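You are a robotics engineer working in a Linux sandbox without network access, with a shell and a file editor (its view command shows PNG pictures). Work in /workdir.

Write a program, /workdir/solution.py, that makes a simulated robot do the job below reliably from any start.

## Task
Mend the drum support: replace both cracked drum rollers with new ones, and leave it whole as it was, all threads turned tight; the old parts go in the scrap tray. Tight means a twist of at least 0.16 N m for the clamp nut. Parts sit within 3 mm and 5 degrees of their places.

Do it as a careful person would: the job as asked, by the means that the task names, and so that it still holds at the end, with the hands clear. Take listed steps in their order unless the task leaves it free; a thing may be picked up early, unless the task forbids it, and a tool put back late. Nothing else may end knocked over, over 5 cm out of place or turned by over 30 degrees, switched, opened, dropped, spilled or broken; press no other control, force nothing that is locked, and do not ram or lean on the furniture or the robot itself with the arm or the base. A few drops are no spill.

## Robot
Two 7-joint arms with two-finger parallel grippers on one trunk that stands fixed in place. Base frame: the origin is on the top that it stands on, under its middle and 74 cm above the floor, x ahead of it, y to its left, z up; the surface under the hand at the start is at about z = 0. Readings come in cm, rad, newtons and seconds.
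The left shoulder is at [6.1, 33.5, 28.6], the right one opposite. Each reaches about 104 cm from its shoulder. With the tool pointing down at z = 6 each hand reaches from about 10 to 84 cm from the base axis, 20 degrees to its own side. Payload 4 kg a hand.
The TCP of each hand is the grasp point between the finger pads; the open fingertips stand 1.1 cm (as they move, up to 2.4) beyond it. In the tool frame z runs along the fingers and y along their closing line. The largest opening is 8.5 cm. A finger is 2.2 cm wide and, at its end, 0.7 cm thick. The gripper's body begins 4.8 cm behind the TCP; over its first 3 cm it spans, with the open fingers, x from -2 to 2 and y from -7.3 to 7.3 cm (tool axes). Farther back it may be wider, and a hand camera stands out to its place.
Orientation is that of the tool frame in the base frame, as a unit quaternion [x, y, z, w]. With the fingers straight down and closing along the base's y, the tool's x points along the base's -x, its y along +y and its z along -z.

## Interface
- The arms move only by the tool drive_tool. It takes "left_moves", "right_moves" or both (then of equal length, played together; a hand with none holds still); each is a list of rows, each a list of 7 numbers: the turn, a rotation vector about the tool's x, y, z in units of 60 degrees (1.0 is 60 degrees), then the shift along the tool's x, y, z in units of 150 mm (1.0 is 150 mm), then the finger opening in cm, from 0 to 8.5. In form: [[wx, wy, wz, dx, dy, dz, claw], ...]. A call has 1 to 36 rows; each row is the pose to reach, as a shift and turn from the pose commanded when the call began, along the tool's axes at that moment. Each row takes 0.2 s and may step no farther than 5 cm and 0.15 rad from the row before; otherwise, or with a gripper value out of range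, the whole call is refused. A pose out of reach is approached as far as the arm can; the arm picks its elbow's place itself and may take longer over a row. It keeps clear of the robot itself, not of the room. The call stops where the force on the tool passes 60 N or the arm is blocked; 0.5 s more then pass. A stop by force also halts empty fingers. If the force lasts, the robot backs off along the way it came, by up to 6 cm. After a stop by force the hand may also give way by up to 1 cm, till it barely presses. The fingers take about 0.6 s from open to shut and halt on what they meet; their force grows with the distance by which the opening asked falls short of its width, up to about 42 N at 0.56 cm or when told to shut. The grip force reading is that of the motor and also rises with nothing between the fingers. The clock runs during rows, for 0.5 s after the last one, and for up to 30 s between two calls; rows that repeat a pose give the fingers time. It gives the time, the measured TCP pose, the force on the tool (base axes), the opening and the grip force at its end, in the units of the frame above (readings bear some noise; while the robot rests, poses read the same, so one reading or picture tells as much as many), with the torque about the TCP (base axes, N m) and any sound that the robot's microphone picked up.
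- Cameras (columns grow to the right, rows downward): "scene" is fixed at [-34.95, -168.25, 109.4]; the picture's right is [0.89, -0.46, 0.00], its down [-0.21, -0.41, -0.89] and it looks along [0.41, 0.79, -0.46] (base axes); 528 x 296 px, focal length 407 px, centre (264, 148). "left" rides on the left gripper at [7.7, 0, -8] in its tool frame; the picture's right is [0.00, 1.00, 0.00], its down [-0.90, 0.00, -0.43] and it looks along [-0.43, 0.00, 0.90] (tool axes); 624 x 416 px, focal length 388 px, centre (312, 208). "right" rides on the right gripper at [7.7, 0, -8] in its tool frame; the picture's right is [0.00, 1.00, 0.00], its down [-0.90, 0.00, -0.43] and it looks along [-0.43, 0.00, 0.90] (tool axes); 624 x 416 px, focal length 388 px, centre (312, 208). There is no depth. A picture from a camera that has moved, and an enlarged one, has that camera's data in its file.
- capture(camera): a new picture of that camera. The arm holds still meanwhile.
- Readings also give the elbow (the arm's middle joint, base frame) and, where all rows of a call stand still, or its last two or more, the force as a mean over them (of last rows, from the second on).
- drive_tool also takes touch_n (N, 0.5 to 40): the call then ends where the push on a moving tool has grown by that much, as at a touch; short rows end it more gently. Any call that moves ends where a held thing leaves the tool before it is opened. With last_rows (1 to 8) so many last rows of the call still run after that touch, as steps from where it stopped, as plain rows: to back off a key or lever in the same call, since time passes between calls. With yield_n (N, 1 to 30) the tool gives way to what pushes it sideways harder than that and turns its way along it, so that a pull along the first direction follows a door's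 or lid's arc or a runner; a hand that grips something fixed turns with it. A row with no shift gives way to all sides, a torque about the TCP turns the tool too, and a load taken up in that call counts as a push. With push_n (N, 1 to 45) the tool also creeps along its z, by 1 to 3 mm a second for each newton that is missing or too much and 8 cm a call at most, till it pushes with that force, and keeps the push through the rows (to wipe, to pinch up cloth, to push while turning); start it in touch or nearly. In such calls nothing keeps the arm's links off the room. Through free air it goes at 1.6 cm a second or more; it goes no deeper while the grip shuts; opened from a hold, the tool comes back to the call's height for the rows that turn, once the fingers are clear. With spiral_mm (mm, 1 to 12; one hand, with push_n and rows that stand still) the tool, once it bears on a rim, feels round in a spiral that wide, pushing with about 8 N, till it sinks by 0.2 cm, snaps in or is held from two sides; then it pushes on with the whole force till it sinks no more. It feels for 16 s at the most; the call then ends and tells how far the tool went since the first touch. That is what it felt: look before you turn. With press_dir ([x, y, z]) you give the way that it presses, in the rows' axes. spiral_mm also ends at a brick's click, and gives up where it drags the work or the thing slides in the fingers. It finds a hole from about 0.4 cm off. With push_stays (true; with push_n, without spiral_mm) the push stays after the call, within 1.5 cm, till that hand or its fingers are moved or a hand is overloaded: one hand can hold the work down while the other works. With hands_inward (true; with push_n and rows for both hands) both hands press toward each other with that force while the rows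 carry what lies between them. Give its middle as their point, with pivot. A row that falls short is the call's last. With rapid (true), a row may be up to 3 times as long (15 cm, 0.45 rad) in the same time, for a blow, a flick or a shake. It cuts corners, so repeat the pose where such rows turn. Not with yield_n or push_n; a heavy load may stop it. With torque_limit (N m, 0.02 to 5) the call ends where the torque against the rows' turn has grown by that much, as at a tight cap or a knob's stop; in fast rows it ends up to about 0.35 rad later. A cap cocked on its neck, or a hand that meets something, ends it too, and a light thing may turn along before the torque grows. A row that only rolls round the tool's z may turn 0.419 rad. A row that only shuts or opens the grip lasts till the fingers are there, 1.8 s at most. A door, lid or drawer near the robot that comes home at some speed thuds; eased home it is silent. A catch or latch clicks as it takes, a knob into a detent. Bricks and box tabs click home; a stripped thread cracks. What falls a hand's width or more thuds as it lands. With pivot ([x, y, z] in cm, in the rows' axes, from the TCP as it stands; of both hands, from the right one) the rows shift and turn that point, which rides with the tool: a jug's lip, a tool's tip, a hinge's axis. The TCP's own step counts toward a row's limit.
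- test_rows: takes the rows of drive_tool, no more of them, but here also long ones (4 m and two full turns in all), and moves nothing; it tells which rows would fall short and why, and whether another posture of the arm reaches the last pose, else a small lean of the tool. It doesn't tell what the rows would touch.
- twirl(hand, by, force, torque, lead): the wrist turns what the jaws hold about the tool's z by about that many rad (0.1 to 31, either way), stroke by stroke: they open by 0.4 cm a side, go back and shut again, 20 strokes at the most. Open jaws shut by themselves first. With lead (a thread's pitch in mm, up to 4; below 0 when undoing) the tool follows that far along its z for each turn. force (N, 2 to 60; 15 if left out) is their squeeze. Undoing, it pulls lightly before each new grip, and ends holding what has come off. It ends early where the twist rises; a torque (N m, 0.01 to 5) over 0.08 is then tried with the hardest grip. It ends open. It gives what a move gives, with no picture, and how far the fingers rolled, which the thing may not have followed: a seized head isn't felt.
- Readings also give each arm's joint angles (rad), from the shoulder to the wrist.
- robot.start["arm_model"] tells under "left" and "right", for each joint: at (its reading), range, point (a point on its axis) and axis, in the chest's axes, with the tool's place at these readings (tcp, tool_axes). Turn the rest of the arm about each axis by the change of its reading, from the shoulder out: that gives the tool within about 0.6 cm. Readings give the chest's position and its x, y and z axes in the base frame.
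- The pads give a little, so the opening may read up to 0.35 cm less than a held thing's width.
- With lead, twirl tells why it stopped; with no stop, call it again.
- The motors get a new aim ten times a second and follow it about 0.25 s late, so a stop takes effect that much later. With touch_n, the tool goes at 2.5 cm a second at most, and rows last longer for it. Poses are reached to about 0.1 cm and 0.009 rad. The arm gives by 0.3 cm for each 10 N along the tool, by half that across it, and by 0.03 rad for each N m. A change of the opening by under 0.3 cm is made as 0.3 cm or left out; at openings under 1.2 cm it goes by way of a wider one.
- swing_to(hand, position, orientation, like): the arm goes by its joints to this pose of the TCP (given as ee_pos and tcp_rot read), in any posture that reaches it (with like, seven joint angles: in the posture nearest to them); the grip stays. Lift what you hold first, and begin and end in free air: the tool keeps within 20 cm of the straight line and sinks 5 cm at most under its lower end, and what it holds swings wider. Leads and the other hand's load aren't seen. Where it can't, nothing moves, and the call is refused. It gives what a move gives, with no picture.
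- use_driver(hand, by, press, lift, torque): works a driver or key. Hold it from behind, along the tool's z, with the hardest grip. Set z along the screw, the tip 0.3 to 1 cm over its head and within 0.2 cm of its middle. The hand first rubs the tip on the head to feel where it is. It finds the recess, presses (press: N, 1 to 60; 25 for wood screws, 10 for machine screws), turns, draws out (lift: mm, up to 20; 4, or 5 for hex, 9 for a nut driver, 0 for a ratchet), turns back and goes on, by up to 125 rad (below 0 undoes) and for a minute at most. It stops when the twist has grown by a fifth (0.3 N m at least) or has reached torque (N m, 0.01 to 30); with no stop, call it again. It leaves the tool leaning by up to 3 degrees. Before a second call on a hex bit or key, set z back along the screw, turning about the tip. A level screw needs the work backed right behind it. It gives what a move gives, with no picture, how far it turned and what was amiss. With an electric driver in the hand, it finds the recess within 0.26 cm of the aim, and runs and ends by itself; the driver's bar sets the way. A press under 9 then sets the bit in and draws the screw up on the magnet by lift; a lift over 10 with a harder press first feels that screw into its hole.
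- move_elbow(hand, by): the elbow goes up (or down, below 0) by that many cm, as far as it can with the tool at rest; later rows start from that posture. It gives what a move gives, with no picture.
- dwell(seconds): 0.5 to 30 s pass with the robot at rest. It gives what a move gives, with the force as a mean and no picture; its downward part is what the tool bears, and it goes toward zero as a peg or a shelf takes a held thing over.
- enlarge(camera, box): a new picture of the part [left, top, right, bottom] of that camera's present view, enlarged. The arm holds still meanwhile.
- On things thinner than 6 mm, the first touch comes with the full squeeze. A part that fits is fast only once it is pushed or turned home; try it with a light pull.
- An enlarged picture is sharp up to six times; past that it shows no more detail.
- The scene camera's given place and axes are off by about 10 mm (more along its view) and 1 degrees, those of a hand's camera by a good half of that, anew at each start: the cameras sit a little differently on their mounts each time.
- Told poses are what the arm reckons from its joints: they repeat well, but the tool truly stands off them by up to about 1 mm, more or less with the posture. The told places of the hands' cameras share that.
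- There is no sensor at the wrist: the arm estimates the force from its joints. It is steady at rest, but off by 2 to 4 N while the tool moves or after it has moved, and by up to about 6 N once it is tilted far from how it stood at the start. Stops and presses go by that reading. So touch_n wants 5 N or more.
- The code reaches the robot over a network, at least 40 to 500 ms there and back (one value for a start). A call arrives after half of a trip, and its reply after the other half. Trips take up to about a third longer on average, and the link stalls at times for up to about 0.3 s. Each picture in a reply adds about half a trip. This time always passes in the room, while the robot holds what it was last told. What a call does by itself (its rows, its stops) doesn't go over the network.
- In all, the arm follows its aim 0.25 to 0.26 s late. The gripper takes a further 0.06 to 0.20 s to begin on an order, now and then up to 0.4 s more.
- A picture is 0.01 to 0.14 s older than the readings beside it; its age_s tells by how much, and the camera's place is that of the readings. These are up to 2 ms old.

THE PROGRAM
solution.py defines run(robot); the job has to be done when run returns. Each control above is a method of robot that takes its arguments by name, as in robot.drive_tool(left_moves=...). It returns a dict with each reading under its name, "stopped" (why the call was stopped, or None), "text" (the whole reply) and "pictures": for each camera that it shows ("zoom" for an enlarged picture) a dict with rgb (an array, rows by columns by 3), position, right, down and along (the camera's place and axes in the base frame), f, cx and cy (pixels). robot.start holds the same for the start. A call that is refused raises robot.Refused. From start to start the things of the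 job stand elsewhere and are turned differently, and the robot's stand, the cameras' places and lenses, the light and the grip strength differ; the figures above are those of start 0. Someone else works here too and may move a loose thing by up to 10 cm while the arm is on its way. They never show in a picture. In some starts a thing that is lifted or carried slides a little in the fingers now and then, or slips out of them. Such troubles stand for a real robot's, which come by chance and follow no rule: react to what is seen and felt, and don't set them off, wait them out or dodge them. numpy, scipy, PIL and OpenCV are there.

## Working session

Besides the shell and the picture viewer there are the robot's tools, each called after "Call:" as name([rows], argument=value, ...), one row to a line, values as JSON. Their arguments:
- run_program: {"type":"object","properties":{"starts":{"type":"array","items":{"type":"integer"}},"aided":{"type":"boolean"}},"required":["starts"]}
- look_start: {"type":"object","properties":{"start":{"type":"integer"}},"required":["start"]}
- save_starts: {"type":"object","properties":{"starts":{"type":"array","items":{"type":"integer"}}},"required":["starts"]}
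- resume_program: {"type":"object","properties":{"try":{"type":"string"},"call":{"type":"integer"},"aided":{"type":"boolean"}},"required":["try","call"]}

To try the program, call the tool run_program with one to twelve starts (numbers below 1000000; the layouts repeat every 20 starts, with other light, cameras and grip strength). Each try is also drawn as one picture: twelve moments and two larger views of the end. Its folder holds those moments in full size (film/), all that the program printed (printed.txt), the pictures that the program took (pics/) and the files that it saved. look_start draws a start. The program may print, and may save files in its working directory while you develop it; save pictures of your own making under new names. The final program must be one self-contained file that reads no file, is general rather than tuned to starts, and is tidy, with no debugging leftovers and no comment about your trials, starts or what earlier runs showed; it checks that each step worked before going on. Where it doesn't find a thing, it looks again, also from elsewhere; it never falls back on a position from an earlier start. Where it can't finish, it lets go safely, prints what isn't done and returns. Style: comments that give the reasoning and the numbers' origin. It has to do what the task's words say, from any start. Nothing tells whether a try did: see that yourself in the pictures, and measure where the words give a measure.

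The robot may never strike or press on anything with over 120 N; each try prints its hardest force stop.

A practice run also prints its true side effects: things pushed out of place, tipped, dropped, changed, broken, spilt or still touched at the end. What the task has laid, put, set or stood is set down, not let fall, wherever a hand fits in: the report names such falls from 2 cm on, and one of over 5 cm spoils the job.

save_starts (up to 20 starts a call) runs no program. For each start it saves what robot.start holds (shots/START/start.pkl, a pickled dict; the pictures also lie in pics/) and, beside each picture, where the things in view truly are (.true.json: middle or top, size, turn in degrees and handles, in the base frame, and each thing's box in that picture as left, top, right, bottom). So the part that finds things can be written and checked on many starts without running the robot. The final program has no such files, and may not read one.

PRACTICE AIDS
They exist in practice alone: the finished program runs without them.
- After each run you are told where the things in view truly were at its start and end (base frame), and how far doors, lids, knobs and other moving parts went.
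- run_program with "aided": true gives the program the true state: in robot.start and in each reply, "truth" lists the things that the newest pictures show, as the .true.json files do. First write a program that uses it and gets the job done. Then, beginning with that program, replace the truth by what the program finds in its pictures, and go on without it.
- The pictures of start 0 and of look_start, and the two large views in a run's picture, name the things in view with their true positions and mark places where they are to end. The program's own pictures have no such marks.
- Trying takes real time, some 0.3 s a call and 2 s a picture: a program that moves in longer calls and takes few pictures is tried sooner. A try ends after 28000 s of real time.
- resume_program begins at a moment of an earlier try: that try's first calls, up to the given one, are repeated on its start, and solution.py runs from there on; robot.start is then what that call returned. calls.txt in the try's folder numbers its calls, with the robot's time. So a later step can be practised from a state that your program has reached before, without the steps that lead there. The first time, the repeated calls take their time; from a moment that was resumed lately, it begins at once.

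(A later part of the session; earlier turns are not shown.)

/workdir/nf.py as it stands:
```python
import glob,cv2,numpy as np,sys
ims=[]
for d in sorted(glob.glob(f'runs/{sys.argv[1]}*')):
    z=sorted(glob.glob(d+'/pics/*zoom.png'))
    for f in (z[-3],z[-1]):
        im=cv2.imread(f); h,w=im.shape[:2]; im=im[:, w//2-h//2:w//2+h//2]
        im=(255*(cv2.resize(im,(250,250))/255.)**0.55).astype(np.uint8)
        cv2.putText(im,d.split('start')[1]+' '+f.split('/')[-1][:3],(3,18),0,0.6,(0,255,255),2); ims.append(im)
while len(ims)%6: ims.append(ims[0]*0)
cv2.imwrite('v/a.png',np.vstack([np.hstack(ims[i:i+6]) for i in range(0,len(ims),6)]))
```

View /workdir/v/a.png

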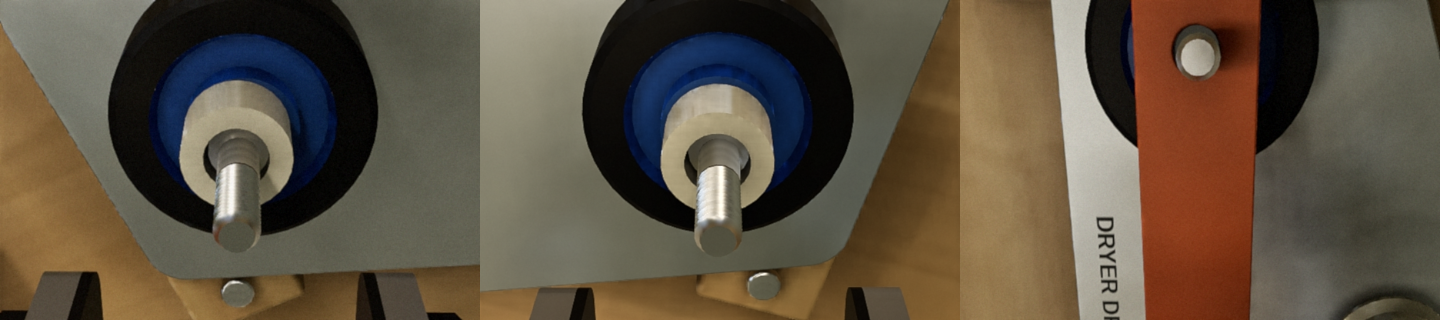

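Call:
run_program(starts=[120,124,125,128,133,136,137,139])

```text
start 120: the program ran to its end; ended at 1563 s after 339 calls; force stops 0; side effects: none; picture: runs/055_start120/film.png
truly, at the start (base frame, cm): tie bar middle [55.0, 0.0, 8.6], turned -90.0 degrees; drum roller middle [44.9, 5.1, 1.5], turned -126.0 degrees; axle spacer middle [55.0, 10.0, 7.5], turned -90.0 degrees; drum roller middle [72.4, 27.6, 1.5], turned 19.0 degrees; axle spacer middle [55.0, -10.0, 7.5], turned -90.0 degrees; clamp nut middle [55.0, 10.0, 9.9], turned -90.0 degrees; clamp nut middle [55.0, -10.0, 9.9], turned -90.0 degrees; cracked drum roller middle [55.0, 10.0, 5.3], turned -90.0 degrees; cracked drum roller middle [55.0, -10.0, 5.3], turned -90.0 degrees; scrap top [55.0, -29.0, 0.4], turned -90.0 degrees; scrap tray middle [55.0, -29.0, 1.5], turned -90.0 degrees
truly, at the end (base frame, cm): tie bar middle [55.0, 0.0, 8.6], turned -90.0 degrees; drum roller middle [55.0, -10.0, 5.3], turned -155.0 degrees; axle spacer middle [55.0, 10.0, 7.5], turned -92.0 degrees; drum roller middle [55.0, 10.0, 5.3], turned -3.0 degrees; clamp nut middle [55.0, 10.0, 9.9], turned 87.0 degrees; clamp nut middle [55.0, -10.0, 9.9], turned -87.0 degrees; cracked drum roller middle [50.8, -29.0, 1.9], turned -116.0 degrees; cracked drum roller middle [59.1, -29.0, 1.9], turned -101.0 degrees; scrap top [55.1, -29.0, 0.4], turned -90.0 degrees; scrap tray middle [55.1, -29.0, 1.5], turned -90.0 degrees; leaflet middle [82.0, -10.6, 13.3], turned -83.0 degrees
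Both rollers are replaced, the nuts are tight and the old rollers are in the tray.

start 124: the program ran to its end; ended at 1483 s after 339 calls; force stops 0; side effects: none; picture: runs/055_start124/film.png
truly, at the start (base frame, cm): tie bar middle [60.0, 0.0, 8.6], turned -90.0 degrees; drum roller middle [45.4, 30.0, 1.5], turned 24.0 degrees; axle spacer middle [60.0, 10.0, 7.5], turned -90.0 degrees; drum roller middle [70.3, 24.6, 1.5], turned 116.0 degrees; axle spacer middle [60.0, -10.0, 7.5], turned -90.0 degrees; clamp nut middle [60.0, 10.0, 9.9], turned -90.0 degrees; clamp nut middle [60.0, -10.0, 9.9], turned -90.0 degrees; cracked drum roller middle [60.0, 10.0, 5.3], turned -90.0 degrees; cracked drum roller middle [60.0, -10.0, 5.3], turned -90.0 degrees; scrap top [60.0, -29.0, 0.4], turned -90.0 degrees
truly, at the end (base frame, cm): tie bar middle [60.1, -0.1, 8.6], turned -90.0 degrees; drum roller middle [60.1, 10.0, 5.3], turned 5.0 degrees; axle spacer middle [60.0, 10.0, 7.5], turned -48.0 degrees; drum roller middle [60.0, -10.0, 5.3], turned 84.0 degrees; axle spacer middle [59.9, -10.0, 7.5], turned -89.0 degrees; clamp nut middle [60.0, 10.0, 9.9], turned 111.0 degrees; clamp nut middle [60.0, -10.0, 9.9], turned -89.0 degrees; cracked drum roller middle [55.8, -29.0, 1.9], turned -114.0 degrees; cracked drum roller middle [64.1, -29.0, 1.9], turned -99.0 degrees; scrap top [60.1, -29.0, 0.4], turned -90.0 degrees; scrap tray middle [60.1, -29.0, 1.5], turned -90.0 degrees
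Both rollers are replaced, the nuts are tight and the old rollers are in the tray.

start 125: the program ran to its end; ended at 1481 s after 328 calls; force stops 0; side effects: none; picture: runs/055_start125/film.png
truly, at the start (base frame, cm): tie bar middle [55.0, 5.0, 8.6], turned -90.0 degrees; drum roller middle [51.3, 41.8, 1.5], turned 71.0 degrees; axle spacer middle [55.0, 15.0, 7.5], turned -90.0 degrees; drum roller middle [62.9, 26.6, 1.5], turned -30.0 degrees; axle spacer middle [55.0, -5.0, 7.5], turned -90.0 degrees; clamp nut middle [55.0, 15.0, 9.9], turned -90.0 degrees; clamp nut middle [55.0, -5.0, 9.9], turned -90.0 degrees; cracked drum roller middle [55.0, 15.0, 5.3], turned -90.0 degrees; cracked drum roller middle [55.0, -5.0, 5.3], turned -90.0 degrees; scrap top [55.0, -24.0, 0.4], turned -90.0 degrees; scrap tray middle [55.0, -24.0, 1.5], turned -90.0 degrees
truly, at the end (base frame, cm): tie bar middle [55.1, 5.1, 8.6], turned -90.0 degrees; drum roller middle [55.0, 15.0, 5.3], turned 41.0 degrees; axle spacer middle [55.0, 15.0, 7.5], turned -89.0 degrees; drum roller middle [55.0, -5.0, 5.3], turned -61.0 degrees; axle spacer middle [54.9, -5.0, 7.5], turned -80.0 degrees; clamp nut middle [55.0, 15.0, 9.9], turned 92.0 degrees; clamp nut middle [55.0, -5.0, 9.9], turned -111.0 degrees; cracked drum roller middle [50.8, -24.1, 1.9], turned -123.0 degrees; cracked drum roller middle [59.3, -23.9, 1.9], turned -102.0 degrees; scrap top [55.1, -24.0, 0.4], turned -90.0 degrees; scrap tray middle [55.1, -24.0, 1.5], turned -90.0 degrees
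Both rollers are replaced, the nuts are tight and the old rollers are in the tray.

start 128: the program ran to its end; ended at 1524 s after 336 calls; force stops 0; side effects: none; picture: runs/055_start128/film.png
truly, at the start (base frame, cm): tie bar middle [55.0, 5.0, 8.6], turned -90.0 degrees; drum roller middle [62.7, 25.4, 1.5], turned -32.0 degrees; axle spacer middle [55.0, 15.0, 7.5], turned -90.0 degrees; drum roller middle [66.8, 49.5, 1.5], turned 92.0 degrees; axle spacer middle [55.0, -5.0, 7.5], turned -90.0 degrees; clamp nut middle [55.0, 15.0, 9.9], turned -90.0 degrees; clamp nut middle [55.0, -5.0, 9.9], turned -90.0 degrees; cracked drum roller middle [55.0, 15.0, 5.3], turned -90.0 degrees; cracked drum roller middle [55.0, -5.0, 5.3], turned -90.0 degrees; scrap top [55.0, -24.0, 0.4], turned -90.0 degrees
truly, at the end (base frame, cm): tie bar middle [54.9, 5.1, 8.6], turned -90.0 degrees; drum roller middle [55.0, -5.0, 5.3], turned -62.0 degrees; axle spacer middle [55.0, 15.0, 7.5], turned -86.0 degrees; drum roller middle [55.0, 15.0, 5.3], turned 56.0 degrees; axle spacer middle [55.1, -5.0, 7.5], turned -87.0 degrees; clamp nut middle [55.0, 15.0, 9.9], turned 92.0 degrees; clamp nut middle [55.0, -5.0, 9.9], turned -82.0 degrees; cracked drum roller middle [50.9, -23.9, 1.9], turned -123.0 degrees; cracked drum roller middle [59.2, -24.2, 1.9], turned -100.0 degrees; scrap top [55.1, -24.0, 0.4], turned -90.0 degrees; scrap tray middle [55.1, -24.0, 1.5], turned -90.0 degrees; leaflet middle [83.4, -5.7, 13.3], turned -90.0 degrees
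Both rollers are replaced, the nuts are tight and the old rollers are in the tray.

start 133: the program ran to its end; ended at 1515 s after 337 calls; force stops 0; side effects: none; picture: runs/055_start133/film.png
truly, at the start (base frame, cm): tie bar middle [60.0, -5.0, 8.6], turned -90.0 degrees; drum roller middle [52.6, -10.0, 1.5], turned -112.0 degrees; axle spacer middle [60.0, 5.0, 7.5], turned -90.0 degrees; drum roller middle [64.3, 29.0, 1.5], turned -69.0 degrees; axle spacer middle [60.0, -15.0, 7.5], turned -90.0 degrees; clamp nut middle [60.0, 5.0, 9.9], turned -90.0 degrees; clamp nut middle [60.0, -15.0, 9.9], turned -90.0 degrees; cracked drum roller middle [60.0, 5.0, 5.3], turned -90.0 degrees; cracked drum roller middle [60.0, -15.0, 5.3], turned -90.0 degrees; scrap top [60.0, -34.0, 0.4], turned -90.0 degrees; scrap tray middle [60.0, -34.0, 1.5], turned -90.0 degrees
truly, at the end (base frame, cm): tie bar middle [60.1, -5.0, 8.6], turned -90.0 degrees; drum roller middle [60.1, -15.0, 5.3], turned -140.0 degrees; axle spacer middle [60.0, 4.9, 7.5], turned -95.0 degrees; drum roller middle [60.0, 5.1, 5.3], turned -93.0 degrees; axle spacer middle [60.0, -15.1, 7.5], turned 42.0 degrees; clamp nut middle [60.0, 5.0, 9.9], turned 85.0 degrees; clamp nut middle [60.0, -15.0, 9.9], turned -94.0 degrees; cracked drum roller middle [55.8, -33.9, 1.9], turned -105.0 degrees; cracked drum roller middle [64.1, -33.9, 1.9], turned -89.0 degrees; scrap top [60.1, -34.0, 0.4], turned -90.0 degrees; scrap tray middle [60.1, -34.0, 1.5], turned -90.0 degrees
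Both rollers are replaced, the nuts are tight and the old rollers are in the tray.

start 136: the program ran to its end; ended at 1622 s after 370 calls; force stops 0; side effects: none; picture: runs/055_start136/film.png
truly, at the start (base frame, cm): tie bar middle [55.0, -5.0, 8.6], turned -90.0 degrees; drum roller middle [57.6, 16.0, 1.5], turned 24.0 degrees; axle spacer middle [55.0, 5.0, 7.5], turned -90.0 degrees; drum roller middle [37.6, 5.1, 1.5], turned -73.0 degrees; axle spacer middle [55.0, -15.0, 7.5], turned -90.0 degrees; clamp nut middle [55.0, 5.0, 9.9], turned -90.0 degrees; clamp nut middle [55.0, -15.0, 9.9], turned -90.0 degrees; cracked drum roller middle [55.0, 5.0, 5.3], turned -90.0 degrees; cracked drum roller middle [55.0, -15.0, 5.3], turned -90.0 degrees; scrap top [55.0, -34.0, 0.4], turned -90.0 degrees; scrap tray middle [55.0, -34.0, 1.5], turned -90.0 degrees
truly, at the end (base frame, cm): tie bar middle [55.0, -5.0, 8.6], turned -90.0 degrees; drum roller middle [55.0, 5.0, 5.3], turned -67.0 degrees; axle spacer middle [55.0, 5.0, 7.5], turned -139.0 degrees; drum roller middle [55.1, -15.0, 5.3], turned -103.0 degrees; axle spacer middle [55.0, -15.1, 7.5], turned -90.0 degrees; clamp nut middle [55.0, 5.0, 9.9], turned 84.0 degrees; clamp nut middle [55.0, -15.0, 9.9], turned -92.0 degrees; cracked drum roller middle [50.9, -34.0, 1.9], turned -109.0 degrees; cracked drum roller middle [59.2, -33.9, 1.9], turned -91.0 degrees; scrap top [55.1, -34.0, 0.4], turned -90.0 degrees; scrap tray middle [55.1, -34.0, 1.5], turned -90.0 degrees
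Both rollers are replaced, the nuts are tight and the old rollers are in the tray.

start 137: the program ran to its end; ended at 1583 s after 368 calls; force stops 0; side effects: none; picture: runs/055_start137/film.png
truly, at the start (base frame, cm): tie bar middle [55.0, 5.0, 8.6], turned -90.0 degrees; drum roller middle [67.3, 26.8, 1.5], turned -132.0 degrees; axle spacer middle [55.0, 15.0, 7.5], turned -90.0 degrees; drum roller middle [53.8, 48.6, 1.5], turned -66.0 degrees; axle spacer middle [55.0, -5.0, 7.5], turned -90.0 degrees; clamp nut middle [55.0, 15.0, 9.9], turned -90.0 degrees; clamp nut middle [55.0, -5.0, 9.9], turned -90.0 degrees; cracked drum roller middle [55.0, 15.0, 5.3], turned -90.0 degrees; cracked drum roller middle [55.0, -5.0, 5.3], turned -90.0 degrees; scrap top [55.0, -24.0, 0.4], turned -90.0 degrees; scrap tray middle [55.0, -24.0, 1.5], turned -90.0 degrees
truly, at the end (base frame, cm): tie bar middle [55.0, 5.1, 8.6], turned -90.0 degrees; drum roller middle [55.1, -5.0, 5.3], turned -163.0 degrees; axle spacer middle [55.0, 15.1, 7.5], turned -88.0 degrees; drum roller middle [55.0, 15.0, 5.3], turned -99.0 degrees; axle spacer middle [55.0, -5.0, 7.5], turned -81.0 degrees; clamp nut middle [55.0, 15.0, 9.9], turned 68.0 degrees; clamp nut middle [55.0, -5.0, 9.9], turned -82.0 degrees; cracked drum roller middle [50.8, -24.0, 1.9], turned -123.0 degrees; cracked drum roller middle [59.4, -24.0, 1.9], turned -102.0 degrees; scrap top [55.0, -24.0, 0.4], turned -90.0 degrees; scrap tray middle [55.0, -24.0, 1.5], turned -90.0 degrees; leaflet middle [83.6, -6.8, 13.3], turned -97.0 degrees
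Both rollers are replaced, the nuts are tight and the old rollers are in the tray.

start 139: the program ran to its end; ended at 1584 s after 367 calls; force stops 0; side effects: none; picture: runs/055_start139/film.png
truly, at the start (base frame, cm): tie bar middle [60.0, 0.0, 8.6], turned -90.0 degrees; drum roller middle [57.3, 21.5, 1.5], turned -15.0 degrees; axle spacer middle [60.0, 10.0, 7.5], turned -90.0 degrees; drum roller middle [74.2, 28.3, 1.5], turned 177.0 degrees; axle spacer middle [60.0, -10.0, 7.5], turned -90.0 degrees; clamp nut middle [60.0, 10.0, 9.9], turned -90.0 degrees; clamp nut middle [60.0, -10.0, 9.9], turned -90.0 degrees; cracked drum roller middle [60.0, 10.0, 5.3], turned -90.0 degrees; cracked drum roller middle [60.0, -10.0, 5.3], turned -90.0 degrees; scrap top [60.0, -29.0, 0.4], turned -90.0 degrees; scrap tray middle [60.0, -29.0, 1.5], turned -90.0 degrees
truly, at the end (base frame, cm): tie bar middle [60.0, 0.1, 8.6], turned -90.0 degrees; drum roller middle [60.0, -10.0, 5.3], turned -71.0 degrees; axle spacer middle [60.0, 9.9, 7.5], turned -91.0 degrees; drum roller middle [60.1, 10.0, 5.3], turned 158.0 degrees; axle spacer middle [60.0, -10.1, 7.5], turned -90.0 degrees; clamp nut middle [60.0, 10.0, 9.9], turned 89.0 degrees; clamp nut middle [60.0, -10.0, 9.9], turned -89.0 degrees; cracked drum roller middle [55.9, -28.9, 1.9], turned -113.0 degrees; cracked drum roller middle [64.0, -28.9, 1.9], turned -99.0 degrees; scrap top [60.1, -29.0, 0.4], turned -90.0 degrees; scrap tray middle [60.1, -29.0, 1.5], turned -90.0 degrees; leaflet middle [87.4, -12.2, 13.3], turned -94.0 degrees
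Both rollers are replaced, the nuts are tight and the old rollers are in the tray.
```

```bash
cd /workdir && python nf.py 055 && python - <<'EOF'
import cv2,numpy as np,glob
a=cv2.imread('v/a.png'); z=sorted(glob.glob('runs/055_start120/pics/*zoom.png'))
row=np.hstack([cv2.resize(cv2.imread(f),(375,250)) for f in z[-10:-6]])
cv2.imwrite('v/a.png',np.vstack([a,row]))
EOF
cmp solution.py final_054.py && echo same
for d in runs/054_* runs/055_*; do echo -n "${d##*start}:$(grep -c twirl $d/calls.txt) "; done
```

```text
same
121:13 122:13 123:13 126:13 127:13 129:13 130:14 131:13 132:13 134:13 135:13 138:13 120:13 124:13 125:13 128:13 133:13 136:13 137:13 139:13 
```

View /workdir/v/a.png

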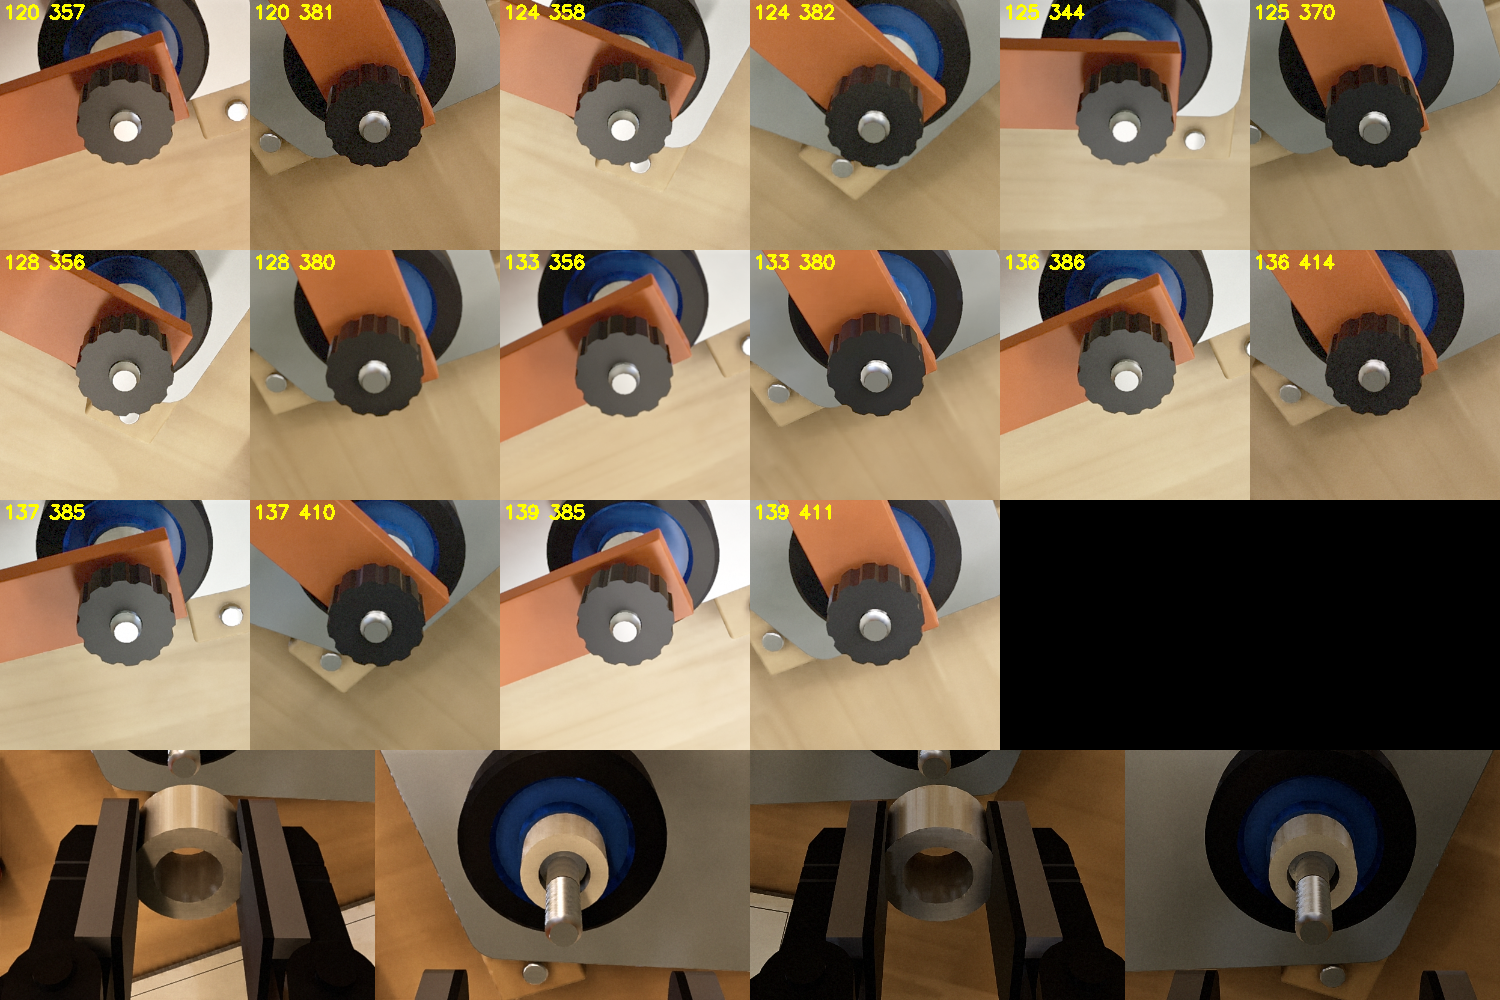

